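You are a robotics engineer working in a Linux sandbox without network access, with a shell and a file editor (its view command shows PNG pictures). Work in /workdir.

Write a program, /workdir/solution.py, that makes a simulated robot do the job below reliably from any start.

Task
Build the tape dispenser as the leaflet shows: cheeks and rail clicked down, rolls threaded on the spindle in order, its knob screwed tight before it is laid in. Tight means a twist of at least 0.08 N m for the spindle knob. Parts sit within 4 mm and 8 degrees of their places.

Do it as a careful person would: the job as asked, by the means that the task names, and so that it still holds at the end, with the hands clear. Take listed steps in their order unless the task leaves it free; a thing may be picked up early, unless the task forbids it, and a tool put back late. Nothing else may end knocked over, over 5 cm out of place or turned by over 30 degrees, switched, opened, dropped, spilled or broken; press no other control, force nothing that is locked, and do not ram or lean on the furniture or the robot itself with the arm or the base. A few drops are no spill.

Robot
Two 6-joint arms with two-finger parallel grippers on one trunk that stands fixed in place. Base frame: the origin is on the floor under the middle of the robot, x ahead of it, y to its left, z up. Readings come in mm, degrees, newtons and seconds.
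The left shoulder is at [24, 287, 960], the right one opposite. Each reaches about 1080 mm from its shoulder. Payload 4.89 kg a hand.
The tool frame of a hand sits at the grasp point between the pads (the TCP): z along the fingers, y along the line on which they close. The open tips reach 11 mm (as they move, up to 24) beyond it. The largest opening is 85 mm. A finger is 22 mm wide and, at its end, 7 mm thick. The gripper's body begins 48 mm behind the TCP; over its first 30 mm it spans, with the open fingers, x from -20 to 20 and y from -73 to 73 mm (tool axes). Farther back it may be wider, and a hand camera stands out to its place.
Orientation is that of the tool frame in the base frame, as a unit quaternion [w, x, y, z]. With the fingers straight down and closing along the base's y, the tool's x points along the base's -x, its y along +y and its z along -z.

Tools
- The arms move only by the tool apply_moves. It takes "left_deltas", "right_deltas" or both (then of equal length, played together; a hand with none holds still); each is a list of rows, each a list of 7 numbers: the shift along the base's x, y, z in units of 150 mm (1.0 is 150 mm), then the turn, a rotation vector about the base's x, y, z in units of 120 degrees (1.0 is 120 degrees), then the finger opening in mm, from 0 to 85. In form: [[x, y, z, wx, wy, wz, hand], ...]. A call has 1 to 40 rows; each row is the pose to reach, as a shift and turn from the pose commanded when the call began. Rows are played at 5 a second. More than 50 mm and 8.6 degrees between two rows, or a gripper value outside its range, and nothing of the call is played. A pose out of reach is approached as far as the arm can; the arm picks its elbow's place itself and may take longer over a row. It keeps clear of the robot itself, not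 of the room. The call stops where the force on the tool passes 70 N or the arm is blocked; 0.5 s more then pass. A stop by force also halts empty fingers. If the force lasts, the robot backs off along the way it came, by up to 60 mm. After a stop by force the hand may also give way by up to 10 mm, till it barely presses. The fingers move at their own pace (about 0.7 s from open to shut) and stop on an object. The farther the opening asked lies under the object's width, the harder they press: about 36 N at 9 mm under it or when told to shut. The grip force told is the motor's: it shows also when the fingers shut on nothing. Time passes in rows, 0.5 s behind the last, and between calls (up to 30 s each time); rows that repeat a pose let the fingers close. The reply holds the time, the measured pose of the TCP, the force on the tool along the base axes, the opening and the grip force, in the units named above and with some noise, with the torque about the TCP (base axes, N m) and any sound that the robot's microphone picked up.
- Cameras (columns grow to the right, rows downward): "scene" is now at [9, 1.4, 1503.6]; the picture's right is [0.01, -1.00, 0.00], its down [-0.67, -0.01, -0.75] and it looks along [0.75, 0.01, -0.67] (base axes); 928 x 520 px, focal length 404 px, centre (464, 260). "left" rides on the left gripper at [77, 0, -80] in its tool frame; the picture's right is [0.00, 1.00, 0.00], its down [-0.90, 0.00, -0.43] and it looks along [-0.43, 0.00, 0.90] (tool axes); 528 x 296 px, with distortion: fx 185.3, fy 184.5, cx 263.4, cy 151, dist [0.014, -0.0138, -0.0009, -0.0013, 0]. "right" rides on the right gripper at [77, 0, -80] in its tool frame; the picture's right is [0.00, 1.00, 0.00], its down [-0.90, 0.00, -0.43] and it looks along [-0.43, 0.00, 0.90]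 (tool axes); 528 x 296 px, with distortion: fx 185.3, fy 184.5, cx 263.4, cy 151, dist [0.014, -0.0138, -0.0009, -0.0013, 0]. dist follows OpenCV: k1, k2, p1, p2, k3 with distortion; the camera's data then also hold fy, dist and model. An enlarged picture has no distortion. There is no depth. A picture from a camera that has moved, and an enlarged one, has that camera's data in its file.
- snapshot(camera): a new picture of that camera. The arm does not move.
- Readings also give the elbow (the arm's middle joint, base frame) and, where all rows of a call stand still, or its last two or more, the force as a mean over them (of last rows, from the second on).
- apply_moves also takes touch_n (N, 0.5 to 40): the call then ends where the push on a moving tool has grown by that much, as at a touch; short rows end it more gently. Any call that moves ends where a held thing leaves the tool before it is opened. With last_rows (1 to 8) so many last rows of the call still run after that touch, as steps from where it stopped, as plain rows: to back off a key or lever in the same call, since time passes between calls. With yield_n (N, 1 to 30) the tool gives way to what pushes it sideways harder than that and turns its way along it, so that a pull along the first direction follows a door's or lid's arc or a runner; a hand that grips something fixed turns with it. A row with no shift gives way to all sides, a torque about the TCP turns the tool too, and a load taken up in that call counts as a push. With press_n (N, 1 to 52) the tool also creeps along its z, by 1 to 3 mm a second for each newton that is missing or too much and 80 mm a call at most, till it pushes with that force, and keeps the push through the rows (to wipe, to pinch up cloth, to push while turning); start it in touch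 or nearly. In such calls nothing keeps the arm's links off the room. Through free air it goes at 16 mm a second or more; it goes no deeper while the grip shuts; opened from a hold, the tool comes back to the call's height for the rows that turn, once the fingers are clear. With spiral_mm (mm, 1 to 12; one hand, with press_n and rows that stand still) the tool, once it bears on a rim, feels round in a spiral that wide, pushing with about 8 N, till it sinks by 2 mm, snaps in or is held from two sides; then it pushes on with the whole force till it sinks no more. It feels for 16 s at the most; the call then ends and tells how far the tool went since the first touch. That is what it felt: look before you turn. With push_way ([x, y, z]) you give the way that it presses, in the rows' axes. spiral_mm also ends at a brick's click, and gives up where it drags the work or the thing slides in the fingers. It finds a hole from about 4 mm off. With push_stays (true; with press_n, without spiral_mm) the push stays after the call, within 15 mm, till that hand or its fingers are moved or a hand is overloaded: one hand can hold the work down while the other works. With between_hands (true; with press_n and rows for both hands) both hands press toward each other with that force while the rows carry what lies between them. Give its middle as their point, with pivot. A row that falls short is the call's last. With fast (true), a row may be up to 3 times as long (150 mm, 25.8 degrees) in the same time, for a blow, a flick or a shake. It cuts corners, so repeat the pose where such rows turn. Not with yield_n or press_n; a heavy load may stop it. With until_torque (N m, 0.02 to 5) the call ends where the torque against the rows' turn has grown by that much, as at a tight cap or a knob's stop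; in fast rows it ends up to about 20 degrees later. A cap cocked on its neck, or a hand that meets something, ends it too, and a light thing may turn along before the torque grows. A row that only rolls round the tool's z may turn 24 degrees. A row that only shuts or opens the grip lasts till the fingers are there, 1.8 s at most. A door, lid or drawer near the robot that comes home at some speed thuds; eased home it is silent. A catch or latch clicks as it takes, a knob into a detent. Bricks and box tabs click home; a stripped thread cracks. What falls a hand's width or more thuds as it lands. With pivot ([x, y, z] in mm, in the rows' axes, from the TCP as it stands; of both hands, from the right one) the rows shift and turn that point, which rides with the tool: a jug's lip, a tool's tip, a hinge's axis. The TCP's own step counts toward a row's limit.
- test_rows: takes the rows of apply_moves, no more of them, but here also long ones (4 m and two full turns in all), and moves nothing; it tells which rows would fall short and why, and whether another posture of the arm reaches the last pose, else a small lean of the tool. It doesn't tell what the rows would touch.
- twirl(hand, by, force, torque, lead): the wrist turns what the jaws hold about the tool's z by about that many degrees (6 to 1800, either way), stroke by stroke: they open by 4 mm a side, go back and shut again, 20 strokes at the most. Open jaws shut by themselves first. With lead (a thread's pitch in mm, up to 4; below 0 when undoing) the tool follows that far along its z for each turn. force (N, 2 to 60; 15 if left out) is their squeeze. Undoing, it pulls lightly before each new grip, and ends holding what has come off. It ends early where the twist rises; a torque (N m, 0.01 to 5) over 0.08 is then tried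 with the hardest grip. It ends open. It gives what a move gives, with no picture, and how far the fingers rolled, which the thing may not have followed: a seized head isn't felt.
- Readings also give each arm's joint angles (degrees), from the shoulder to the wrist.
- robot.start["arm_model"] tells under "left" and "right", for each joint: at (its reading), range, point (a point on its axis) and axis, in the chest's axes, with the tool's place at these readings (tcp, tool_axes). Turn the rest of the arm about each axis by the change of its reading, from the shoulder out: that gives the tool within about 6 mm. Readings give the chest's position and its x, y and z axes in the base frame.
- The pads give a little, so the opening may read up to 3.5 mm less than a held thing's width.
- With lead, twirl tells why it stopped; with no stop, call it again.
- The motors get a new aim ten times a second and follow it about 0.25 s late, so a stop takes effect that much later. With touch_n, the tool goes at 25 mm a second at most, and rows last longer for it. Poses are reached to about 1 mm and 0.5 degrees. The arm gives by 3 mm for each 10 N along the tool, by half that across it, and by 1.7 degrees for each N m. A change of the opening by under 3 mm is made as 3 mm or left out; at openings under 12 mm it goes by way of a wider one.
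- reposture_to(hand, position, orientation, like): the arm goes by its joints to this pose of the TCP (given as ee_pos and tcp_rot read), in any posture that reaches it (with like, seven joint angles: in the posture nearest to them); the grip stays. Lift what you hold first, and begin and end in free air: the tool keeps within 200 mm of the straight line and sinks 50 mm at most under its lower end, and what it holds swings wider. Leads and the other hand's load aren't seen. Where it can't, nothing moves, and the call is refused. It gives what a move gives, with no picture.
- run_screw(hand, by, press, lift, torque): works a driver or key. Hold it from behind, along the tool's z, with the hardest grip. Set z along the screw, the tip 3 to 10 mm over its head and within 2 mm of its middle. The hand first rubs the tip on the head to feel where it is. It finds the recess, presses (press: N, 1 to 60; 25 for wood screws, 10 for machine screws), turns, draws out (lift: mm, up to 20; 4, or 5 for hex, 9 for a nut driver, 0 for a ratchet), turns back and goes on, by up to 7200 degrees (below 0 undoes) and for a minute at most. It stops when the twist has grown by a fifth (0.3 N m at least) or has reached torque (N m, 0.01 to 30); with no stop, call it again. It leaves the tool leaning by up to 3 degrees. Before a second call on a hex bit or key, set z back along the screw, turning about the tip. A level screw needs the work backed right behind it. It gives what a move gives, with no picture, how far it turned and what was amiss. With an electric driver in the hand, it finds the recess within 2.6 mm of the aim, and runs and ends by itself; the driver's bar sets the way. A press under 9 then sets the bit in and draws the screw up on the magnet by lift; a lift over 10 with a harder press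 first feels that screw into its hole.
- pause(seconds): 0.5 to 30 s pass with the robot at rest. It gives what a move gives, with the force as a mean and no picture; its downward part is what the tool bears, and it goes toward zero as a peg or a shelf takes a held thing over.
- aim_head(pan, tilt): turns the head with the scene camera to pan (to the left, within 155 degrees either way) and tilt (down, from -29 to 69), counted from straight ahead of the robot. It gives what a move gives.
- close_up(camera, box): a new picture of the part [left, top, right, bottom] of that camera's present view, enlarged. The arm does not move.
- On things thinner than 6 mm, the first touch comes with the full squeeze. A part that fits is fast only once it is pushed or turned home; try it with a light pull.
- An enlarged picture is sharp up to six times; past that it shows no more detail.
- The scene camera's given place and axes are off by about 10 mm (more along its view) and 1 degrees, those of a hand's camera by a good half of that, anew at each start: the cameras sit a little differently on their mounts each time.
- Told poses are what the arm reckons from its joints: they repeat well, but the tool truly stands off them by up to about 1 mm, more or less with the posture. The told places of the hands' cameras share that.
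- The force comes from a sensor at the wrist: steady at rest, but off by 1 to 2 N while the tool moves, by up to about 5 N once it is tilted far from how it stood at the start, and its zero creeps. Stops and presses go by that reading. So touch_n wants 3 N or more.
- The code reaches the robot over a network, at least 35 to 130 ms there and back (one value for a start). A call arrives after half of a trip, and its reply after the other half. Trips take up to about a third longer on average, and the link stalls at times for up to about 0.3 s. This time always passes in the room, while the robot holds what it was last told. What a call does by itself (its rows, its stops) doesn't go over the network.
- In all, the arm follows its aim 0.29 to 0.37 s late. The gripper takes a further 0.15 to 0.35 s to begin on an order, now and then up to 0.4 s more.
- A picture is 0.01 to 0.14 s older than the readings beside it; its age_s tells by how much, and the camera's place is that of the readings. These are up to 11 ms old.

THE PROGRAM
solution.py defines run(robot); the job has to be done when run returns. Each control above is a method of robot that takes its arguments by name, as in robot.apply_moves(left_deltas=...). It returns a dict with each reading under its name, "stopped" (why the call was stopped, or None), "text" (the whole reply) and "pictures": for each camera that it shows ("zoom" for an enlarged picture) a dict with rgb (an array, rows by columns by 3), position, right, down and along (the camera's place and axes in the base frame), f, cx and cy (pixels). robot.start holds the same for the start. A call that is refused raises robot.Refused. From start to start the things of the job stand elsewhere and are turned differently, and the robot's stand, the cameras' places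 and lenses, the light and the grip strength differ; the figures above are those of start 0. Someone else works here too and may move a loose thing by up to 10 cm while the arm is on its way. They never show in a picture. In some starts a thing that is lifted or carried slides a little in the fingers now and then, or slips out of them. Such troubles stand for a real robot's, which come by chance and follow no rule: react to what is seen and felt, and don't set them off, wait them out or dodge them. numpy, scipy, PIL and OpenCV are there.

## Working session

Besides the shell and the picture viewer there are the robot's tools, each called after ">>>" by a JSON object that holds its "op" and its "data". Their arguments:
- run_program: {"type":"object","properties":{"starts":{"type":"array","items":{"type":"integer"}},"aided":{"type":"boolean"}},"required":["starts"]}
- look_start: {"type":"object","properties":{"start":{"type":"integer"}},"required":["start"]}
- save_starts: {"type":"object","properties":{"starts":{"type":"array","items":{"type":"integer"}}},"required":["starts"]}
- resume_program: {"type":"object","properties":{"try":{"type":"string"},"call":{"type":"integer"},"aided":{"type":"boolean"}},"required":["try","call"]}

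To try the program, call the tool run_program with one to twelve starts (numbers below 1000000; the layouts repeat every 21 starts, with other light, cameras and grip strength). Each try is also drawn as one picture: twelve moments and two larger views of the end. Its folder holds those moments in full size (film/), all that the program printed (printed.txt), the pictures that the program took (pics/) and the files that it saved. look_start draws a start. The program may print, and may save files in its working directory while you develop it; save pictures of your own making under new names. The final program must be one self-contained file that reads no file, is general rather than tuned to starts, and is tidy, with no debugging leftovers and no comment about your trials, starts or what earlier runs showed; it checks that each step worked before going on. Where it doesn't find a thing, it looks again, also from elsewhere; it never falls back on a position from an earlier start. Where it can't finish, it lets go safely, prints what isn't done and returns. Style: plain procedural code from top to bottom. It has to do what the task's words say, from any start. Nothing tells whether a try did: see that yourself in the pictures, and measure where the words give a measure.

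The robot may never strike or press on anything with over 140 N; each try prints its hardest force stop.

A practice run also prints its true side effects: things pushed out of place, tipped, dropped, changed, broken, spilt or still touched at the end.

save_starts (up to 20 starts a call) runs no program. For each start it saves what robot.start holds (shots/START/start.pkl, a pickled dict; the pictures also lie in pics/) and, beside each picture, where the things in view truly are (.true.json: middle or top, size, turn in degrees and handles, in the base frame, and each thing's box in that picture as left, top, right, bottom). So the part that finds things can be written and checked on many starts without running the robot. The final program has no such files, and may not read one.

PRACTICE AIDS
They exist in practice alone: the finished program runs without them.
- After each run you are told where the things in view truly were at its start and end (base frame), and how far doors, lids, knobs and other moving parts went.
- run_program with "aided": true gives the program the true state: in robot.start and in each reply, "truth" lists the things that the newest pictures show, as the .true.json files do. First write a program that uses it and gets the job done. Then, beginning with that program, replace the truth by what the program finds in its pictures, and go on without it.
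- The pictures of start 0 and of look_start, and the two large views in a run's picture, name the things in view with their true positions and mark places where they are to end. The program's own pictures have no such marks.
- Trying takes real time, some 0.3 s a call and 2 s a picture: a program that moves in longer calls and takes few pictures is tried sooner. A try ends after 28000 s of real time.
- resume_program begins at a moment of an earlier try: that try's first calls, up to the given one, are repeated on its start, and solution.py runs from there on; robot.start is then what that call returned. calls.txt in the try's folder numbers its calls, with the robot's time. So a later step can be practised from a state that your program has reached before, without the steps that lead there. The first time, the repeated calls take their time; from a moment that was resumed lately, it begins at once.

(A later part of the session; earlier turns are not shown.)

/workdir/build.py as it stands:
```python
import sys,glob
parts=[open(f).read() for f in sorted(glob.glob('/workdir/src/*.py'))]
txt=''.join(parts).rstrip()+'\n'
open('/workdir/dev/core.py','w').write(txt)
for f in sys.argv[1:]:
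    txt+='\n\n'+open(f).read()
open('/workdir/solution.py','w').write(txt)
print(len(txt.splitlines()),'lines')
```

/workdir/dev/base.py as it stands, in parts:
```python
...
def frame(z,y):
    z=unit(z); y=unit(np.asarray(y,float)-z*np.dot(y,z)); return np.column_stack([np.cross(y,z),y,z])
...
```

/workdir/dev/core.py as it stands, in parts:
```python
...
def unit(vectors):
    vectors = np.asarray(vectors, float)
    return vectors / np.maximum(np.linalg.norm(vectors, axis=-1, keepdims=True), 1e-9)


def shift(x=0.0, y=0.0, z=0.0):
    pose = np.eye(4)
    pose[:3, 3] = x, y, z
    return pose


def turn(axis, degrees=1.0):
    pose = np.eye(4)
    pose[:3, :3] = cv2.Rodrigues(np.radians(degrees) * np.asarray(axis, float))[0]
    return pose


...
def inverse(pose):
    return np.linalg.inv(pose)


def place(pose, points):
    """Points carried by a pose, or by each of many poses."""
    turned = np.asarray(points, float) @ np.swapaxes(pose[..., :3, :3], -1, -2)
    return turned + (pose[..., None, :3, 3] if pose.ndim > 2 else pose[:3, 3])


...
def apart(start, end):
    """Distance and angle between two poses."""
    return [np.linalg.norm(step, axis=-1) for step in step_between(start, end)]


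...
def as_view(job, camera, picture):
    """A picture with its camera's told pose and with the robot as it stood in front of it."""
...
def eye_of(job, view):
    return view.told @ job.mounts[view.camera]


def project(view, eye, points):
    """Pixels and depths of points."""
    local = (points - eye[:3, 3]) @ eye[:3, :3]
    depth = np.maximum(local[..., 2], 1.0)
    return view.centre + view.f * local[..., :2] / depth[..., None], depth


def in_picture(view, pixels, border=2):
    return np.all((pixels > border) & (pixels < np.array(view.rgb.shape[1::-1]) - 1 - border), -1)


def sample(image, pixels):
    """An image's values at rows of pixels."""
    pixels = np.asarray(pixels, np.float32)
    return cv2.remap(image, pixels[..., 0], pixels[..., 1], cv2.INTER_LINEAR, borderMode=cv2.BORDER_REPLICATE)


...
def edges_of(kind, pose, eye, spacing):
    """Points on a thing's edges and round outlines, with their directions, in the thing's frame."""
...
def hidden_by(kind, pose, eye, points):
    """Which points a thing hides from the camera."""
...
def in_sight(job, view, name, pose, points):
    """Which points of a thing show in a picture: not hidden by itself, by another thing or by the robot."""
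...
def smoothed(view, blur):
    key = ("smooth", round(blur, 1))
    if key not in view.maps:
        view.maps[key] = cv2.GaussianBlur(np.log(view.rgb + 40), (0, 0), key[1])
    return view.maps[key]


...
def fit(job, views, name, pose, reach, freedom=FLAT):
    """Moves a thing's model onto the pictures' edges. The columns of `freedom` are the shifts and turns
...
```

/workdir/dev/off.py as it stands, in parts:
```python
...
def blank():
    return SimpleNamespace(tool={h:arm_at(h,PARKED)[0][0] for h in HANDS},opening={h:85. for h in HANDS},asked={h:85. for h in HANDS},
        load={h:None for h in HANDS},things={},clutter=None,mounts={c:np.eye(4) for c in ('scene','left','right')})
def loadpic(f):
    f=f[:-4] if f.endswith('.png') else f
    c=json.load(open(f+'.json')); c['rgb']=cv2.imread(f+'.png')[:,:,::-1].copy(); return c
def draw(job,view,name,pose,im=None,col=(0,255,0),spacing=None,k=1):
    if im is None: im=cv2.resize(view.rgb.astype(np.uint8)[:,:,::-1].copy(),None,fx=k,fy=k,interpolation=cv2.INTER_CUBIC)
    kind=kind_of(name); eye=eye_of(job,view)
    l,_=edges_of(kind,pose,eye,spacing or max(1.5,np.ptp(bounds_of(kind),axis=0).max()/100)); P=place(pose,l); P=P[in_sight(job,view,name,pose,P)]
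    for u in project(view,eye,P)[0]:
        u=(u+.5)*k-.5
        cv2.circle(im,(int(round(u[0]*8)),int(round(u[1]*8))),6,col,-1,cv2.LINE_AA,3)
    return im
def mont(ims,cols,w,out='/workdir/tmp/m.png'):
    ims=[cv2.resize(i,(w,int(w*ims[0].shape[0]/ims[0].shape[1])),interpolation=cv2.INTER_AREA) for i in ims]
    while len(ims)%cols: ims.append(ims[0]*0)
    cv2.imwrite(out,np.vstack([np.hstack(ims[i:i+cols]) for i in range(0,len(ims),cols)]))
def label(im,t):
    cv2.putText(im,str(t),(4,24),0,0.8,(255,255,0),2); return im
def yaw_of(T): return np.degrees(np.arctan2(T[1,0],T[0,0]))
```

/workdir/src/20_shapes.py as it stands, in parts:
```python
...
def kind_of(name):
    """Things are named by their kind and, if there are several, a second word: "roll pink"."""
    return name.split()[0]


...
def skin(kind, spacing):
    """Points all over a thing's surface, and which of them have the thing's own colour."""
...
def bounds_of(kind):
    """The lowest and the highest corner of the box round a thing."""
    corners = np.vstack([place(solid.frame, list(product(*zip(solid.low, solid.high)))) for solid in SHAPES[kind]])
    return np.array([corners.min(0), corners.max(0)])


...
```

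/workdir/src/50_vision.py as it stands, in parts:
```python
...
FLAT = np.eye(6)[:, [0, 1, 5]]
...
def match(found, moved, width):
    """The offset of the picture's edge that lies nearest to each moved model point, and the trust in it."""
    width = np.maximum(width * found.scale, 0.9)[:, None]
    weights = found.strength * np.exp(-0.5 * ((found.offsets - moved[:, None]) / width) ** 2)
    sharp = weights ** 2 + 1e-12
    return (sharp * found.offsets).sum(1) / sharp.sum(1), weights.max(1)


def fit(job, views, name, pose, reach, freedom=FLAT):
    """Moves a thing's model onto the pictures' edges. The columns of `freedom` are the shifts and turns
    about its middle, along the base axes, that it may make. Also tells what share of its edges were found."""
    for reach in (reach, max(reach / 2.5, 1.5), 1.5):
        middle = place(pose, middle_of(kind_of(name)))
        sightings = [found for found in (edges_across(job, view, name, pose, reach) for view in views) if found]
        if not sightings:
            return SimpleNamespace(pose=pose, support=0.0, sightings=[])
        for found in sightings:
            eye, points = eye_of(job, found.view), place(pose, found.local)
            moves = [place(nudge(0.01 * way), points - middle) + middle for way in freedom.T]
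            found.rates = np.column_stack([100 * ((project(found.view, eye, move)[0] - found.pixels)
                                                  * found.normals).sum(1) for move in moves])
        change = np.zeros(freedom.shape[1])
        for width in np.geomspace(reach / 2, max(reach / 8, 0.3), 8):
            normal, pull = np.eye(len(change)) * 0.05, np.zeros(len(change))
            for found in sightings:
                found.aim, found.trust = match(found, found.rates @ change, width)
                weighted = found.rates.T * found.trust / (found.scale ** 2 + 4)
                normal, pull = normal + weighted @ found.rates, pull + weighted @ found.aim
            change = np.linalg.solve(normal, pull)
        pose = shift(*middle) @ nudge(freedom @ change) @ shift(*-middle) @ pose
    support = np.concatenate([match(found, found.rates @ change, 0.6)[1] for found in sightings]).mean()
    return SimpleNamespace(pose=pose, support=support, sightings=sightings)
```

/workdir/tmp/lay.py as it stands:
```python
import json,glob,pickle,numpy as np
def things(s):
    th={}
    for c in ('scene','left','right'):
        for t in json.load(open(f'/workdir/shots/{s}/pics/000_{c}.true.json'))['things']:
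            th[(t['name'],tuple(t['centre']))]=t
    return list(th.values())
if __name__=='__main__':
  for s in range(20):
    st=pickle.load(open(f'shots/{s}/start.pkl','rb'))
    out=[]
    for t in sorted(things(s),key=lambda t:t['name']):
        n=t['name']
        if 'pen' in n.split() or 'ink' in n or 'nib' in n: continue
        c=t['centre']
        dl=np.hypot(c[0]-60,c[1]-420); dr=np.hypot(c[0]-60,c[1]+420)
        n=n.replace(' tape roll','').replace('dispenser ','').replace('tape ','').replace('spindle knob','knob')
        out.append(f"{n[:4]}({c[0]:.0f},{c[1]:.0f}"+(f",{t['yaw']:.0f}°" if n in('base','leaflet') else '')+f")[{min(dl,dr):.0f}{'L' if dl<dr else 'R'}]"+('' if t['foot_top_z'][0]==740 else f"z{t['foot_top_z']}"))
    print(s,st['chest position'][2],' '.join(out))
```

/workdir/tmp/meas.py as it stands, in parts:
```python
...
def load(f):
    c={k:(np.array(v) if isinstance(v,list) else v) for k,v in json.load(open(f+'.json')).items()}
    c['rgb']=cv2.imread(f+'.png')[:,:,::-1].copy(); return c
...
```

View /workdir/tmp/m.png

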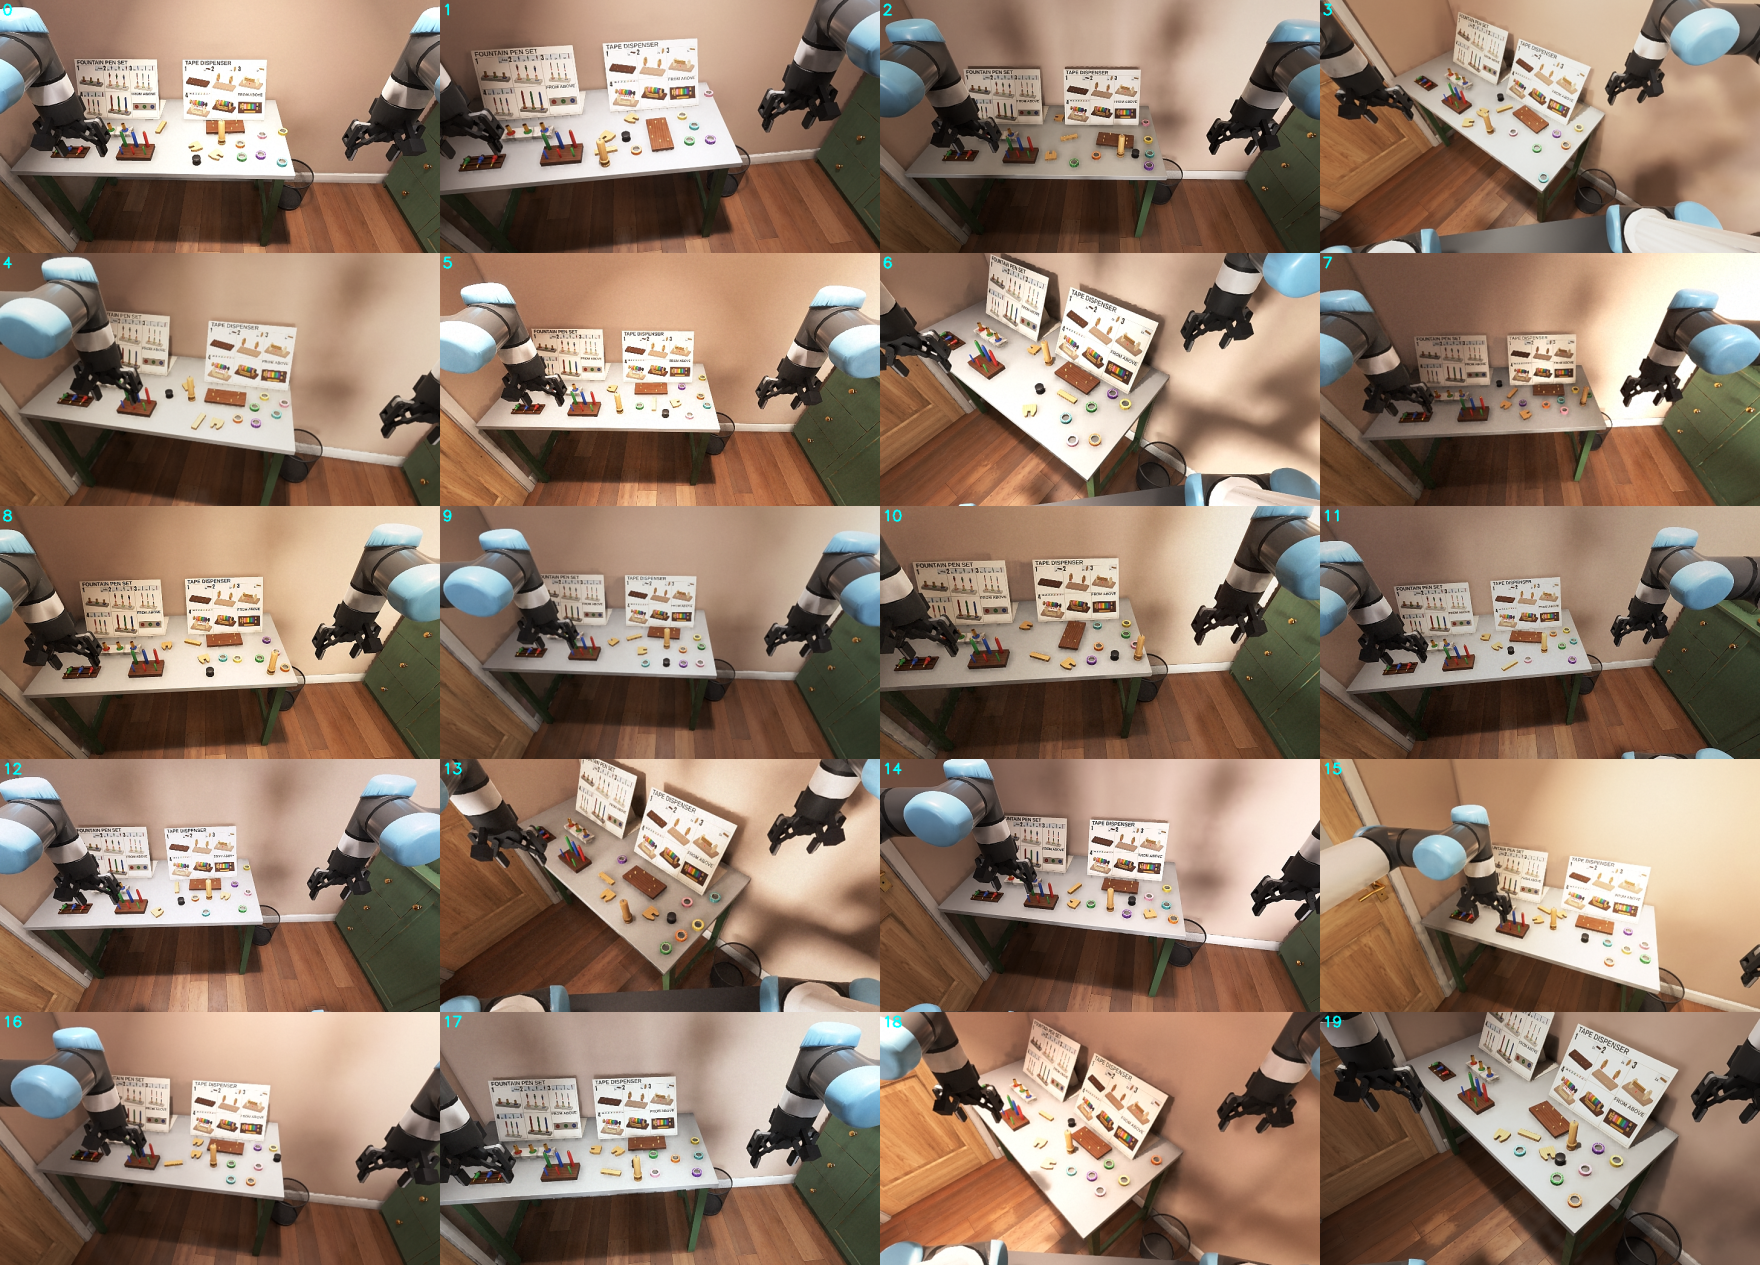

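```bash
cd /workdir
cat > src/55_search.py <<'EOF'
# ---------------------------------------------------------------- searching a picture for a thing

def blocked_by_robot(job, view):
    if "robot" not in view.maps:
        mask = np.zeros(view.rgb.shape[:2], np.uint8)
        pixels, depths = project(view, eye_of(job, view), view.balls[:, :3])
        for pixel, depth, radius in zip(pixels, depths, view.balls[:, 3]):
            if depth > radius + 25:
                cv2.circle(mask, np.round(pixel).astype(int).tolist(), int(radius * view.f / depth + 1), 1, -1)
        view.maps["robot"] = mask > 0
    return view.maps["robot"]


def edge_field(job, view, blur):
    """Per pixel, how surely an edge runs close by, as a vector at twice the angle of the edge's normal."""
    key = ("edges", round(blur))
    if key not in view.maps:
        blur = max(key[1], 1)
        fine = max(0.7, blur / 3)
        dy, dx = np.gradient(smoothed(view, fine), axis=(0, 1))
        tensor = np.dstack([(dx * dx - dy * dy).sum(2), (2 * dx * dy).sum(2), (dx * dx + dy * dy).sum(2)])
        tensor[blocked_by_robot(job, view)] = 0
        tensor = cv2.GaussianBlur(tensor, (0, 0), blur)
        view.maps[key] = tensor[..., :2] / (tensor[..., 2:] + 0.006 / (fine * blur))
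    return view.maps[key]


def on_table(job, view, height=0.0):
    """Per pixel, where its ray meets the level of the table, in the table's frame."""
    eye = inverse(job.things["table"]) @ eye_of(job, view)
    rows, columns = np.indices(view.rgb.shape[:2], np.float32)
    rays = np.dstack([(columns - view.centre[0]) / view.f, (rows - view.centre[1]) / view.f, np.ones_like(rows)])
    rays = rays @ eye[:3, :3].T
    return eye[:3, 3] + rays * ((height - eye[2, 3]) / np.minimum(rays[..., 2:], -1e-3))


def over_table(points, inset):
    """For points in the table's frame: whether they are that far within its edges."""
    return np.all(np.abs(points[..., :2]) < bounds_of("table")[1, :2] - inset, -1)


def colours(job, view):
    """Hue, saturation and brightness, with the bare table taken as white."""
    if "colours" not in view.maps:
        rgb = cv2.GaussianBlur(view.rgb, (0, 0), 1.0) + 4
        white = np.full(3, np.percentile(rgb, 90))
        if "table" in job.things:
            top = rgb[over_table(on_table(job, view), 20) & ~blocked_by_robot(job, view)][::7]
            if len(top) > 500:
                greyness = top.min(1) / top.max(1)
                white = np.median(top[greyness >= np.percentile(greyness, 60)], 0)
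        view.maps["colours"] = cv2.split(cv2.cvtColor((rgb / white).astype(np.float32), cv2.COLOR_RGB2HSV))
    return view.maps["colours"]


def ramp(values, none, full):
    return np.clip((values - none) / (full - none), 0, 1)


def hue_gap(hue, other):
    return np.abs((hue - other + 180) % 360 - 180)


def likeness(job, view, kind):
    """Per pixel, how well its colour suits a kind of thing, from 0 to 1."""
    hue, saturation, brightness = colours(job, view)
    if kind in ("table", "leaflet"):
        like = ramp(saturation, 0.45, 0.05) * ramp(brightness, 0.15, 0.4)
    elif kind == "knob":
        like = ramp(brightness, 0.5, 0.3) * ramp(saturation, 0.6, 0.4)
    elif kind == "base":
        like = ramp(hue_gap(hue, 14), 28, 16) * ramp(saturation, 0.2, 0.35)
    elif kind == "roll":
        like = ramp(saturation, 0.06, 0.2) * ramp(brightness, 0.1, 0.25)
    else:
        like = ramp(hue_gap(hue, 42), 24, 14) * ramp(saturation, 0.1, 0.22) * ramp(brightness, 0.15, 0.3)
    return np.where(blocked_by_robot(job, view), 0.3, like).astype(np.float32)


def colour_points(kind, pose, eye):
    """Some of the points with the thing's own colour that face the camera."""
    points, coloured = skin(kind, max(7.0, np.ptp(bounds_of(kind), axis=0).max() // 12))
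    points = place(pose, points[coloured][::coloured.sum() // 90 + 1])
    return points[~hidden_by(kind, pose, eye, points)]


def rate_poses(job, view, kind, rests, spots, grain):
    """Rates each resting pose at each spot by the edges and colours that the picture shows there."""
    eye, size = eye_of(job, view), np.ptp(bounds_of(kind), axis=0).max()
    field = edge_field(job, view, 0.6 * grain * view.f / np.median(project(view, eye, spots)[1]))
    like = likeness(job, view, kind)
    ratings = np.zeros((len(spots), len(rests)))
    groups = np.unique(spots // max(150, size), axis=0, return_inverse=True)[1].ravel()
    for group, (index, rest) in product(range(groups.max() + 1), enumerate(rests)):
        centre = spots[groups == group].mean(0)
        moves, pose = spots[groups == group, None] - centre, shift(*centre) @ rest
        local, ways = edges_of(kind, pose, eye, max(6.0, size / 22))
        seen = ~hidden_by(kind, pose, eye, place(pose, local))
        points, ways = place(pose, local[seen]) + moves, ways[seen] @ pose[:3, :3].T
        pixels = project(view, eye, points)[0]
        dx, dy = np.moveaxis(unit(project(view, eye, points + ways)[0] - pixels), -1, 0)
        edges = (sample(field, pixels) * np.stack([dy * dy - dx * dx, -2 * dx * dy], -1)).sum(-1)
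        inner = project(view, eye, colour_points(kind, pose, eye) + moves)[0]
        ratings[groups == group, index] = ((edges * in_picture(view, pixels)).mean(1)
                                           + 0.5 * (sample(like, inner) * in_picture(view, inner)).mean(1))
    return ratings


def search(job, view, name, rests, spots, grain, count):
    """Fits a thing at the few best rated places; the best fit comes first."""
    kind, eye, finds = kind_of(name), eye_of(job, view), []
    if not len(spots):
        return finds
    ratings = rate_poses(job, view, kind, rests, spots, grain)
    for _ in range(count):
        spot, rest = np.unravel_index(ratings.argmax(), ratings.shape)
        if ratings[spot, rest] < 0.3:
            break
        alike = apart(np.array(rests), rests[rest])[1] < 25
        ratings[np.ix_(np.linalg.norm(spots - spots[spot], axis=1) < 5 * grain, alike)] = 0
        found = fit(job, [view], name, shift(*spots[spot]) @ rests[rest], 1.5 * grain)
        inner = colour_points(kind, found.pose, eye)
        inner = project(view, eye, inner[in_sight(job, view, name, found.pose, inner)])[0]
        if len(inner) > 8:
            found.merit = found.support * sample(likeness(job, view, kind), inner[None]).mean()
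            finds.append(found)
    return sorted(finds, key=lambda found: -found.merit)


def grid(xs, ys, step, height=0.0):
    xs, ys = np.meshgrid(np.arange(xs[0], xs[1] + 1, step), np.arange(ys[0], ys[1] + 1, step))
    return np.column_stack([xs.ravel(), ys.ravel(), np.full(xs.size, height)])


EOF
python build.py; cd dev; cat > t_table.py <<'EOF'
from off import *
import lay
ims=[];out={}
for s in range(20):
    job=blank(); t=time.time()
    v=as_view(job,'scene',loadpic(glob.glob(f'/workdir/survey/{s}/pics/00[1-9]_scene.png')[0]))
    f=search(job,v,'table',[turn(Z,a) for a in range(-70,71,3)],grid((500,1300),(-500,800),25,740),25,4)
    T=f[0].pose
    red=[x for x in lay.things(s) if x['name']=='red pen barrel']
    print(s,[(round(x.support,2),round(x.merit,2)) for x in f],T[:2,3].round(),round(yaw_of(T),1),place(inverse(T),red[0]['centre']).round() if red else '',round(time.time()-t,1))
    out[s]=T
    ims.append(label(draw(job,v,'table',T,col=(0,0,255))[20:440,100:828].copy(),s))
pickle.dump(out,open('/workdir/tmp/tables.pkl','wb'))
mont(ims,4,440)
EOF
python t_table.py
```

```text
785 lines
0 [(np.float64(0.38), np.float64(0.28)), (np.float64(0.25), np.float64(0.18)), (np.float64(0.23), np.float64(0.15)), (np.float64(0.2), np.float64(0.12))] [984. 297.] -0.5 [-179.   51.   65.] 1.5
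1 [(np.float64(0.39), np.float64(0.25)), (np.float64(0.29), np.float64(0.19)), (np.float64(0.32), np.float64(0.18)), (np.float64(0.25), np.float64(0.17))] [927. 216.] 1.6 [-171.   38.   65.] 1.6
2 [(np.float64(0.31), np.float64(0.17)), (np.float64(0.3), np.float64(0.16)), (np.float64(0.25), np.float64(0.14)), (np.float64(0.23), np.float64(0.13))] [911. 376.] -0.3 [-155.  -27.   65.] 1.6
3 [(np.float64(0.28), np.float64(0.17)), (np.float64(0.3), np.float64(0.16)), (np.float64(0.29), np.float64(0.16)), (np.float64(0.23), np.float64(0.13))] [ 956. -286.] 44.2 [319. 477.  65.] 1.5
4 [(np.float64(0.41), np.float64(0.25)), (np.float64(0.33), np.float64(0.18)), (np.float64(0.29), np.float64(0.16)), (np.float64(0.29), np.float64(0.16))] [908. 419.] -0.8 [-154.   28.   65.] 1.6
5 [(np.float64(0.43), np.float64(0.25)), (np.float64(0.34), np.float64(0.18)), (np.float64(0.29), np.float64(0.16)), (np.float64(0.28), np.float64(0.15))] [917. 320.] -0.3 [-162.   29.   65.] 1.5
6 [(np.float64(0.36), np.float64(0.23)), (np.float64(0.32), np.float64(0.2)), (np.float64(0.23), np.float64(0.15)), (np.float64(0.16), np.float64(0.1))] [854. 220.] -44.6 [-143.   41.   65.] 1.6
7 [(np.float64(0.43), np.float64(0.16)), (np.float64(0.3), np.float64(0.12)), (np.float64(0.25), np.float64(0.12)), (np.float64(0.18), np.float64(0.09))] [912. 223.] 0.1 [-157.   27.   65.] 1.5
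8 [(np.float64(0.39), np.float64(0.18)), (np.float64(0.31), np.float64(0.14)), (np.float64(0.26), np.float64(0.13)), (np.float64(0.25), np.float64(0.12))] [918. 206.] -0.2 [-163.   43.   65.] 1.5
9 [(np.float64(0.46), np.float64(0.3)), (np.float64(0.34), np.float64(0.24)), (np.float64(0.29), np.float64(0.19)), (np.float64(0.29), np.float64(0.17))] [956. 361.] 0.5 [-201.   41.   65.] 1.5
10 [(np.float64(0.38), np.float64(0.19)), (np.float64(0.28), np.float64(0.13)), (np.float64(0.25), np.float64(0.12)), (np.float64(0.22), np.float64(0.11))] [919. 322.] -0.5 [-164.   27.   65.] 1.6
11 [(np.float64(0.42), np.float64(0.26)), (np.float64(0.32), np.float64(0.21)), (np.float64(0.34), np.float64(0.2)), (np.float64(0.29), np.float64(0.16))] [909. 261.] 0.4 [-154.   40.   65.] 1.6
12 [(np.float64(0.4), np.float64(0.29)), (np.float64(0.32), np.float64(0.24)), (np.float64(0.31), np.float64(0.22)), (np.float64(0.27), np.float64(0.19))] [912. 381.] 1.3 [-156.   23.   65.] 1.6
13 [(np.float64(0.36), np.float64(0.18)), (np.float64(0.3), np.float64(0.16)), (np.float64(0.26), np.float64(0.15)), (np.float64(0.12), np.float64(0.06))] [858. 179.] -45.4 [-176.   65.   65.] 1.7
14 [(np.float64(0.36), np.float64(0.22)), (np.float64(0.31), np.float64(0.19)), (np.float64(0.32), np.float64(0.19)), (np.float64(0.29), np.float64(0.18))] [929. 338.] 0.6 [-173.   64.   65.] 1.6
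15 [(np.float64(0.43), np.float64(0.24)), (np.float64(0.32), np.float64(0.18)), (np.float64(0.28), np.float64(0.14)), (np.float64(0.24), np.float64(0.13))] [928. 367.] 0.0 [-173.   33.   65.] 1.6
16 [(np.float64(0.44), np.float64(0.24)), (np.float64(0.35), np.float64(0.19)), (np.float64(0.3), np.float64(0.17)), (np.float64(0.28), np.float64(0.16))] [909. 427.] -0.0 [-154.   23.   65.] 1.6
17 [(np.float64(0.35), np.float64(0.25)), (np.float64(0.3), np.float64(0.25)), (np.float64(0.28), np.float64(0.23)), (np.float64(0.27), np.float64(0.23))] [955. 288.] 0.0 [-150.   12.   65.] 1.6
18 [(np.float64(0.35), np.float64(0.16)), (np.float64(0.27), np.float64(0.13)), (np.float64(0.26), np.float64(0.12)), (np.float64(0.28), np.float64(0.1))] [882. 295.] -44.4 [-160.   20.   65.] 1.7
19 [(np.float64(0.43), np.float64(0.27)), (np.float64(0.37), np.float64(0.22)), (np.float64(0.25), np.float64(0.2)), (np.float64(0.14), np.float64(0.09))] [933. 138.] -44.5 [-157.   44.   65.] 1.7
```

```bash
cd /workdir; python - <<'EOF'
p='/workdir/src/55_search.py'; s=open(p).read()
s=s.replace("def search(job, view, name, rests, spots, grain, count):","def search(job, view, name, rests, spots, grain, count, freedom=FLAT):")
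s=s.replace("shift(*spots[spot]) @ rests[rest], 1.5 * grain)","shift(*spots[spot]) @ rests[rest], 1.5 * grain, freedom)")
s=s.replace('''        like = ramp(saturation, 0.45, 0.05) * ramp(brightness, 0.15, 0.4)''','''        like = ramp(saturation - np.percentile(saturation, 5), 0.25, 0.05) * ramp(brightness, 0.1, 0.25)''')
open(p,'w').write(s)
p='/workdir/src/50_vision.py'; s=open(p).read()
s=s.replace('''            normal, pull = np.eye(len(change)) * 0.05, np.zeros(len(change))
''','''            normal, pull = np.eye(len(change)) * 0.5 / reach ** 2, np.zeros(len(change))
''')
s=s.replace("for reach in (reach, max(reach / 2.5, 1.5), 1.5):","for reach in np.maximum([reach, reach / 2.5, reach / 6], 1.5):")
s=s.replace("match(found, found.rates @ change, 0.6)[1]","match(found, found.rates @ change, 0.4 * reach)[1]")
open(p,'w').write(s)
EOF
python build.py; cd dev; sed -i 's/,25,4)/,25,6,FREE)/; s/\[(round(x.support,2),round(x.merit,2)) for x in f\]/" ".join("%.2f\/%.2f(%.0f)"%(x.support,x.merit,apart(x.pose,T)[0]) for x in f[:4]),T[2].round(3)/' t_table.py; python t_table.py
```

```text
785 lines
0 0.47/0.31(0) 0.41/0.30(193) 0.43/0.29(128) 0.39/0.22(275) [3.70000e-02 4.00000e-03 9.99000e-01 7.42869e+02] [990. 297.] -0.1 [-183.   53.   69.] 1.6
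1 0.53/0.28(0) 0.39/0.24(215) 0.38/0.24(514) 0.36/0.19(347) [6.00000e-02 3.20000e-02 9.98000e-01 7.54555e+02] [928. 213.] 3.1 [-168.   48.   59.] 1.6
2 0.33/0.23(0) 0.26/0.18(351) 0.30/0.17(195) 0.25/0.16(289) [5.00000e-03 5.60000e-02 9.98000e-01 7.47849e+02] [905. 242.] 2.1 [-145.  117.   51.] 1.5
3 0.35/0.19(0) 0.42/0.19(552) 0.36/0.17(413) 0.34/0.17(292) [1.17000e-01 9.80000e-02 9.88000e-01 6.74707e+02] [ 977. -267.] 45.6 [316. 478.  47.] 1.5
4 0.47/0.30(0) 0.45/0.26(155) 0.43/0.26(129) 0.37/0.19(352) [1.70000e-02 2.80000e-02 9.99000e-01 7.32658e+02] [917. 414.] 0.3 [-161.   39.   74.] 1.5
5 0.51/0.25(0) 0.44/0.23(153) 0.44/0.15(259) 0.33/0.15(328) [5.00000e-02 3.50000e-02 9.98000e-01 7.26343e+02] [937. 307.] 1.1 [-177.   49.   86.] 1.4
6 0.38/0.23(0) 0.37/0.22(155) 0.34/0.18(419) 0.32/0.14(420) [-1.20000e-02  1.50000e-02  1.00000e+00  7.20487e+02] [861. 222.] -44.4 [-147.   37.   82.] 1.4
7 0.30/0.10(0) 0.46/0.10(291) 0.26/0.10(261) 0.38/0.09(387) [ 5.30000e-02 -2.80000e-02  9.98000e-01  7.33892e+02] [926. -78.] -1.4 [-175.  321.   89.] 1.5
8 0.45/0.27(0) 0.49/0.26(120) 0.43/0.22(211) 0.32/0.19(538) [ 4.40000e-02 -4.70000e-02  9.98000e-01  7.22629e+02] [941. 311.] -2.2 [-180.  -72.   87.] 1.6
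9 0.47/0.32(0) 0.46/0.31(283) 0.46/0.27(162) 0.33/0.18(257) [6.30000e-02 6.40000e-02 9.96000e-01 6.72418e+02] [1028.  234.] 3.4 [-254.  191.  137.] 1.5
10 0.52/0.31(0) 0.45/0.27(151) 0.34/0.19(345) 0.33/0.19(466) [5.90000e-02 5.80000e-02 9.97000e-01 7.50685e+02] [922. 314.] 1.8 [-163.   45.   61.] 1.6
11 0.51/0.31(0) 0.45/0.29(114) 0.36/0.22(166) 0.35/0.21(395) [4.10000e-02 3.00000e-02 9.99000e-01 7.14664e+02] [937. 242.] 1.6 [-177.   66.   96.] 1.5
12 0.41/0.27(0) 0.43/0.26(117) 0.38/0.26(215) 0.31/0.18(401) [7.80000e-02 1.90000e-02 9.97000e-01 6.94802e+02] [961. 479.] 2.0 [-199.  -70.  127.] 1.5
13 0.40/0.19(0) 0.33/0.18(385) 0.32/0.18(403) 0.32/0.15(423) [ 9.00000e-03 -5.00000e-03  1.00000e+00  7.04747e+02] [869. 177.] -45.4 [-184.   58.  102.] 1.6
14 0.45/0.32(0) 0.43/0.31(96) 0.38/0.26(224) 0.36/0.24(393) [5.90000e-02 2.30000e-02 9.98000e-01 7.31203e+02] [948. 329.] 1.6 [-186.   79.   83.] 1.6
15 0.49/0.28(0) 0.44/0.25(184) 0.45/0.18(151) 0.38/0.17(367) [4.80000e-02 1.30000e-02 9.99000e-01 7.32364e+02] [944. 361.] 0.7 [-185.   42.   81.] 1.6
16 0.53/0.34(0) 0.45/0.29(127) 0.47/0.29(139) 0.40/0.22(347) [5.30000e-02 3.20000e-02 9.98000e-01 7.18447e+02] [936. 417.] 1.2 [-176.   40.   95.] 1.6
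17 0.40/0.28(0) 0.34/0.28(114) 0.33/0.27(336) 0.34/0.25(192) [2.20000e-02 2.50000e-02 9.99000e-01 7.43549e+02] [957. 283.] 1.1 [-150.   21.   64.] 1.6
18 0.39/0.19(0) 0.33/0.17(284) 0.41/0.17(171) 0.37/0.15(605) [1.60000e-01 2.30000e-02 9.87000e-01 6.92688e+02] [1022.  423.] -44.8 [-150. -167.  142.] 1.6
19 0.41/0.30(0) 0.47/0.26(141) 0.44/0.22(349) 0.37/0.20(520) [ 4.80000e-02 -7.80000e-02  9.96000e-01  7.18359e+02] [1041.  231.] -45.9 [-162. -109.   86.] 1.8
```

```bash
cd /workdir/dev; cat > t1.py <<'EOF'
from off import *
tb=pickle.load(open('/workdir/tmp/tables.pkl','rb'))
ims=[]
for s in (0,3,7,18,15,13):
    job=blank()
    v=as_view(job,'scene',loadpic(glob.glob(f'/workdir/survey/{s}/pics/00[1-9]_scene.png')[0]))
    L=likeness(job,v,'table')
    ims.append(label(draw(job,v,'table',tb[s],col=(0,0,255)),s)); ims.append(cv2.cvtColor((L*255).astype(np.uint8),cv2.COLOR_GRAY2BGR))
mont(ims,4,464)
EOF
python t1.py
```

```text
(no output)
```

View /workdir/tmp/m.png

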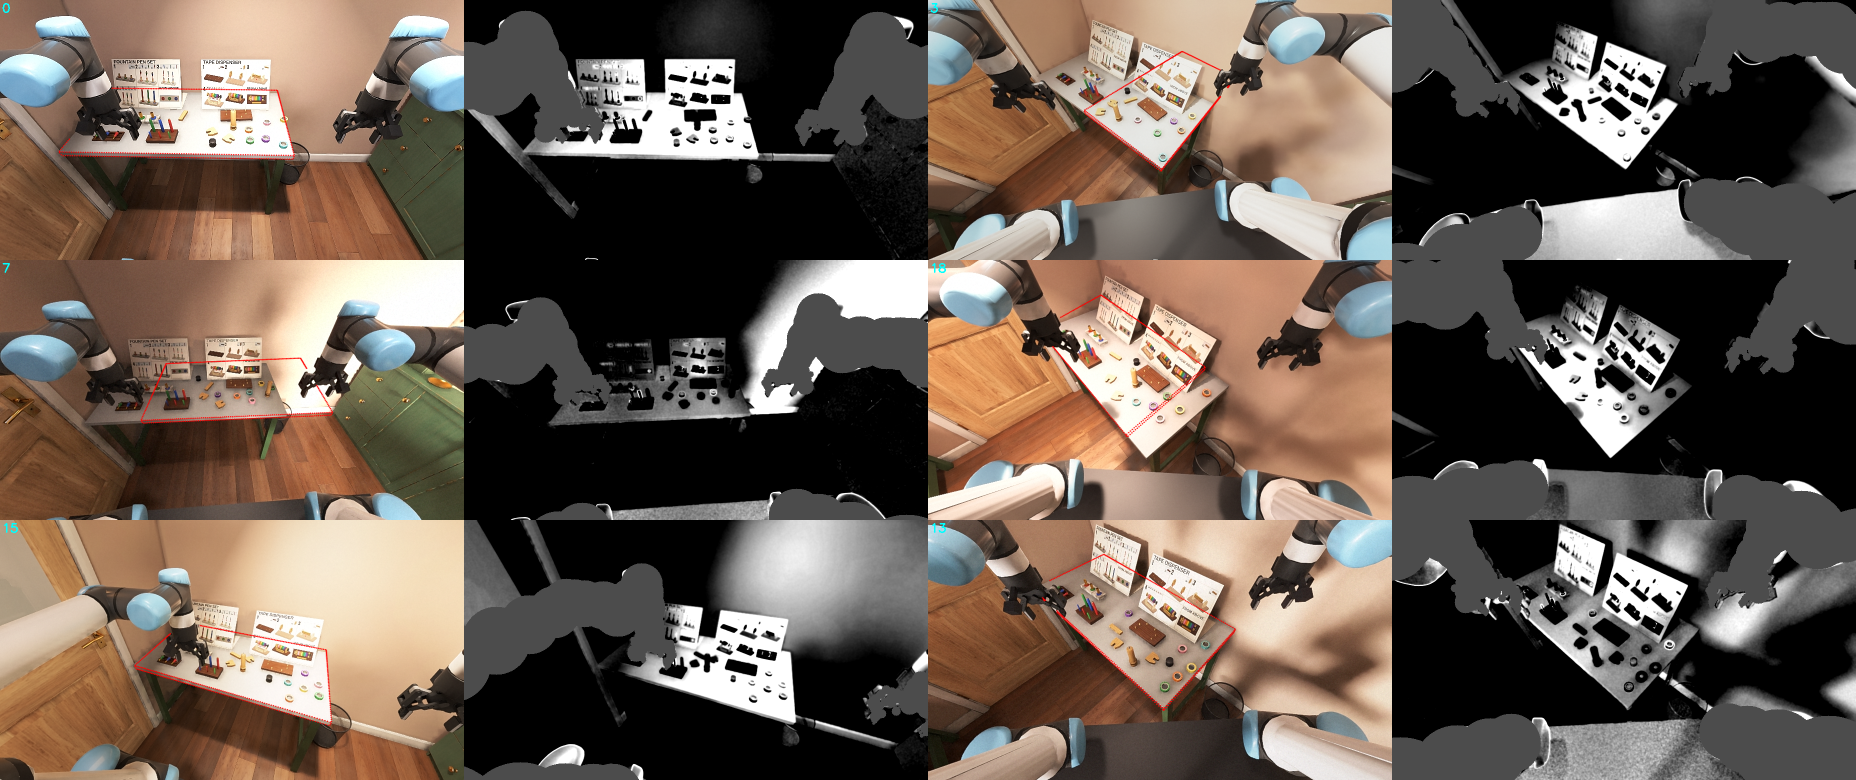

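```bash
cd /workdir; python - <<'EOF'
p='/workdir/src/55_search.py'; s=open(p).read()
a=s.index("def colour_points"); b=s.index("def grid(")
s=s[:a]+'''def probes(kind, pose, eye):
    """Where to test a picture for a thing: points on its visible edges with their directions, points that
    show its colour, and points just beside its outline."""
    size = np.ptp(bounds_of(kind), axis=0).max()
    local, ways = edges_of(kind, pose, eye, max(6.0, size / 22))
    edges, ways = place(pose, local), ways @ pose[:3, :3].T
    seen = ~hidden_by(kind, pose, eye, edges)
    edges, ways = edges[seen], ways[seen]
    points, coloured = skin(kind, max(7.0, size // 12))
    inner = place(pose, points[coloured][::coloured.sum() // 90 + 1])
    aside = max(5.0, size / 25) * unit(np.cross(ways, edges - eye[:3, 3]))
    outer = np.vstack([edges + aside, edges - aside])
    outer = outer[~hidden_by(kind, pose, eye, outer + size * unit(outer - eye[:3, 3]))]
    return edges, ways, inner[~hidden_by(kind, pose, eye, inner)], outer


def rate_poses(job, view, kind, rests, spots, grain):
    """Rates each resting pose at each spot by the edges and colours that the picture shows there."""
    eye, size = eye_of(job, view), np.ptp(bounds_of(kind), axis=0).max()
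    field = edge_field(job, view, 0.6 * grain * view.f / np.median(project(view, eye, spots)[1]))
    like = likeness(job, view, kind)
    ratings = np.zeros((len(spots), len(rests)))
    groups = np.unique(spots // max(150, size), axis=0, return_inverse=True)[1].ravel()
    for group, (index, rest) in product(range(groups.max() + 1), enumerate(rests)):
        centre = spots[groups == group].mean(0)
        moves = spots[groups == group, None] - centre
        edges, ways, inner, outer = probes(kind, shift(*centre) @ rest, eye)
        edges, ahead, inner, outer = [project(view, eye, points + moves)[0]
                                      for points in (edges, edges + ways, inner, outer)]
        dx, dy = np.moveaxis(unit(ahead - edges), -1, 0)
        agreement = (sample(field, edges) * np.stack([dy * dy - dx * dx, -2 * dx * dy], -1)).sum(-1)
        ratings[groups == group, index] = ((agreement * in_picture(view, edges)).mean(1)
                                           + 0.7 * (sample(like, inner) * in_picture(view, inner)).mean(1)
                                           - 0.7 * sample(like, outer).mean(1))
    return ratings


def colour_merit(job, view, name, pose):
    """How much more a thing's place shows its colour than the picture around it does."""
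    kind, eye = kind_of(name), eye_of(job, view)
    shares = []
    for points in probes(kind, pose, eye)[2:]:
        points = points[in_sight(job, view, name, pose, points)]
        if len(points) < 8:
            return 0.0
        shares.append(sample(likeness(job, view, kind), project(view, eye, points)[0][None]).mean())
    return max(shares[0] - 0.7 * shares[1], 0.0)


def search(job, view, name, rests, spots, grain, count):
    """Fits a thing at the few best rated places; the best fit comes first."""
    finds = []
    ratings = rate_poses(job, view, kind_of(name), rests, spots, grain) if len(spots) else np.zeros((1, 1))
    while len(finds) < count and ratings.max() > 0.25:
        spot, rest = np.unravel_index(ratings.argmax(), ratings.shape)
        found = fit(job, [view], name, shift(*spots[spot]) @ rests[rest], 1.5 * grain)
        found.merit = found.support * colour_merit(job, view, name, found.pose)
        found.rating = ratings.max()
        finds.append(found)
        alike = apart(np.array(rests), rests[rest])[1] < 25
        ratings[np.ix_(np.linalg.norm(spots - spots[spot], axis=1) < 5 * grain, alike)] = 0
    return sorted(finds, key=lambda found: -found.merit)


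'''+s[b:]
s=s.replace('''        like = ramp(saturation - np.percentile(saturation, 5), 0.25, 0.05) * ramp(brightness, 0.1, 0.25)''','''        like = ramp(saturation, 0.4, 0.1) * ramp(brightness, 0.1, 0.25)''')
open(p,'w').write(s)
EOF
python build.py; cd dev; sed -i 's/,25,6,FREE)/,25,5)/; s/"%.2f\/%.2f(%.0f)"%(x.support,/"%.2f\/%.2f(%.0f)"%(x.rating,/; s/,T\[2\].round(3)//' t_table.py; python t_table.py
```

```text
799 lines
0 0.90/0.22(0) 0.75/0.15(147) 0.73/0.11(349) 0.54/0.09(498) [984. 297.] -0.5 [-179.   51.   65.] 2.0
1 0.90/0.21(0) 0.84/0.16(112) 0.61/0.13(258) 0.74/0.13(231) [927. 216.] 1.6 [-171.   38.   65.] 2.0
2 0.76/0.14(0) 0.73/0.13(125) 0.72/0.11(448) 0.75/0.08(322) [911. 367.] -0.3 [-155.  -18.   65.] 2.0
3 0.89/0.12(0) 0.56/0.12(392) 0.64/0.11(427) 0.58/0.10(233) [960. 142.] -45.4 [-173.   20.   65.] 2.0
4 0.99/0.23(0) 0.83/0.18(179) 0.65/0.17(147) 0.79/0.14(305) [908. 419.] -0.8 [-154.   29.   65.] 2.1
5 0.95/0.22(0) 0.60/0.13(137) 0.80/0.13(250) 0.77/0.11(343) [917. 320.] -0.3 [-162.   29.   65.] 2.0
6 0.83/0.18(0) 0.62/0.13(424) 0.50/0.11(129) 0.56/0.10(146) [854. 220.] -44.6 [-143.   41.   65.] 2.1
7 0.73/0.12(0) 0.55/0.11(100) 0.68/0.09(328) 0.55/0.09(428) [912. 223.] 0.1 [-157.   27.   65.] 2.1
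8 0.84/0.16(0) 0.59/0.12(101) 0.72/0.12(148) 0.63/0.10(427) [918. 206.] -0.2 [-163.   43.   65.] 2.0
9 0.88/0.23(0) 0.77/0.18(124) 0.58/0.16(145) 0.65/0.14(421) [956. 361.] 0.5 [-201.   41.   65.] 2.0
10 0.81/0.15(0) 0.67/0.09(334) 0.72/0.09(224) 0.59/0.07(484) [919. 322.] -0.5 [-164.   27.   65.] 2.0
11 0.91/0.21(0) 0.81/0.17(178) 0.63/0.15(102) 0.59/0.15(444) [909. 261.] 0.4 [-154.   40.   65.] 2.1
12 0.86/0.20(0) 0.63/0.17(108) 0.75/0.15(126) 0.78/0.13(301) [912. 381.] 1.3 [-156.   23.   65.] 2.0
13 0.63/0.11(0) 0.55/0.10(424) 0.43/0.08(644) 0.44/0.06(366) [858. 179.] -45.4 [-176.   65.   65.] 2.1
14 0.87/0.18(0) 0.77/0.17(145) 0.80/0.14(247) 0.69/0.14(419) [929. 338.] 0.6 [-173.   64.   65.] 2.2
15 0.86/0.19(0) 0.76/0.13(146) 0.76/0.10(311) 0.51/0.07(642) [928. 367.] 0.0 [-173.   33.   65.] 2.1
16 0.83/0.20(0) 0.77/0.17(141) 0.77/0.12(346) 0.64/0.12(433) [909. 427.] -0.0 [-154.   23.   65.] 2.0
17 0.79/0.16(0) 0.76/0.16(345) 0.74/0.15(158) 0.59/0.14(124) [955. -57.] 0.1 [-150.  357.   65.] 2.0
18 0.79/0.14(0) 0.51/0.10(105) 0.60/0.09(423) 0.46/0.08(434) [882. 295.] -44.4 [-160.   20.   65.] 2.0
19 0.94/0.24(0) 0.65/0.18(361) 0.59/0.17(161) 0.64/0.16(211) [933. 138.] -44.5 [-157.   44.   65.] 2.1
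```

```bash
cd /workdir/dev; cat > t_table.py <<'EOF'
from off import *
import lay
def find_table(job, view):
    spots=grid((350,1200),(-600,900),15,740)
    like=likeness(job,view,'table'); eye=eye_of(job,view)
    inside=grid((-280,-130),(-575,575),50); 
    outside=np.vstack([grid((-400,-400),(-600,600),50),grid((-280,-130),(-680,-630),25),grid((-280,-130),(630,680),25)])
    yaws=np.arange(-70,71,2)
    R=[]
    for a in yaws:
        i,o=[sample(like,project(view,eye,spots[:,None]+place(turn(Z,a),p))[0]).mean(1) for p in (inside,outside)]
        R.append(i-o)
    R=np.array(R); k,j=np.unravel_index(R.argmax(),R.shape)
    T=shift(*spots[j])@turn(Z,yaws[k])
    far=np.linalg.norm(spots-spots[j],axis=1)>90
    return T,R.max(),R[:,far].max()
ims=[];out={}
for s in range(20):
    job=blank(); t=time.time()
    v=as_view(job,'scene',loadpic(glob.glob(f'/workdir/survey/{s}/pics/00[1-9]_scene.png')[0]))
    T0,a,b=find_table(job,v)
    T=fit(job,[v],'table',T0,40).pose
    red=[x for x in lay.things(s) if x['name']=='red pen barrel']
    print(s,'%.2f %.2f'%(a,b),T0[:2,3].round(),round(yaw_of(T0),1),T[:2,3].round(),round(yaw_of(T),1),place(inverse(T),red[0]['centre']).round() if red else '',round(time.time()-t,1))
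    out[s]=T
    ims.append(label(draw(job,v,'table',T,col=(0,0,255))[20:440,100:828].copy(),s))
pickle.dump(out,open('/workdir/tmp/tables.pkl','wb'))
mont(ims,4,440)
EOF
python t_table.py
```

```text
0 0.66 0.60 [935. 330.] 10.0 [950. 312.] 5.3 [-141.   51.   65.] 2.5
1 0.65 0.54 [920. 210.] 2.0 [927. 216.] 1.6 [-171.   38.   65.] 2.6
2 0.44 0.43 [1190.  180.] 70.0 [1188.  179.] 70.0 [ 12. 466.  65.] 2.7
3 0.68 0.56 [1010.  120.] -46.0 [990. 111.] -45.5 [-217.   20.   65.] 2.7
4 0.64 0.57 [890. 420.] -2.0 [908. 419.] -0.8 [-154.   29.   65.] 2.7
5 0.73 0.65 [935. 285.] 2.0 [917. 320.] -0.3 [-162.   29.   65.] 2.8
6 0.69 0.68 [875. 210.] -48.0 [854. 220.] -44.6 [-143.   41.   65.] 2.7
7 0.45 0.45 [ 890. -285.] 2.0 [ 909. -297.] -0.5 [-159.  546.   65.] 2.7
8 0.53 0.50 [950. 225.] 4.0 [918. 206.] -0.2 [-163.   43.   65.] 2.7
9 0.65 0.63 [1010.  360.] 2.0 [966. 366.] 2.0 [-210.   41.   65.] 2.6
10 0.49 0.46 [965. 360.] -2.0 [919. 372.] -0.6 [-164.  -23.   65.] 2.7
11 0.62 0.57 [920. 255.] 2.0 [909. 261.] 0.4 [-154.   40.   65.] 2.7
12 0.56 0.56 [965.  30.] -22.0 [972.  28.] -19.7 [-330.  277.   65.] 2.7
13 0.54 0.48 [1130.  -75.] -46.0 [1118.  -80.] -44.6 [-541.   70.   65.] 2.7
14 0.52 0.51 [875.  75.] -10.0 [905.  86.] -4.1 [-172.  303.   65.] 2.6
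15 0.65 0.62 [980. 345.] 0.0 [949. 367.] 0.1 [-194.   33.   65.] 2.8
16 0.64 0.58 [950. 405.] 0.0 [909. 427.] -0.0 [-154.   23.   65.] 2.7
17 0.54 0.52 [1010. -210.] 2.0 [ 981. -234.] 3.9 [-139.  545.   65.] 2.8
18 0.62 0.58 [920. 195.] -54.0 [912. 213.] -52.8 [-245.   21.   65.] 2.7
19 0.71 0.55 [935. 105.] -50.0 [933. 138.] -44.5 [-157.   44.   65.] 2.9
```

```bash
cd /workdir/dev; cat > t1.py <<'EOF'
from off import *
import lay
ims=[]
for s in (2,17,0,14):
    job=blank()
    v=as_view(job,'scene',loadpic(glob.glob(f'/workdir/survey/{s}/pics/00[1-9]_scene.png')[0]))
    red=[x for x in lay.things(s) if x['name']=='red pen barrel'][0]['centre']
    T=shift(red[0]+170,red[1]-40,740)
    ims.append(label(draw(job,v,'table',T,col=(0,0,255),k=2,spacing=25)[240:760,140:1460].copy(),s))
mont(ims,2,900)
EOF
python t1.py
```

```text
(no output)
```

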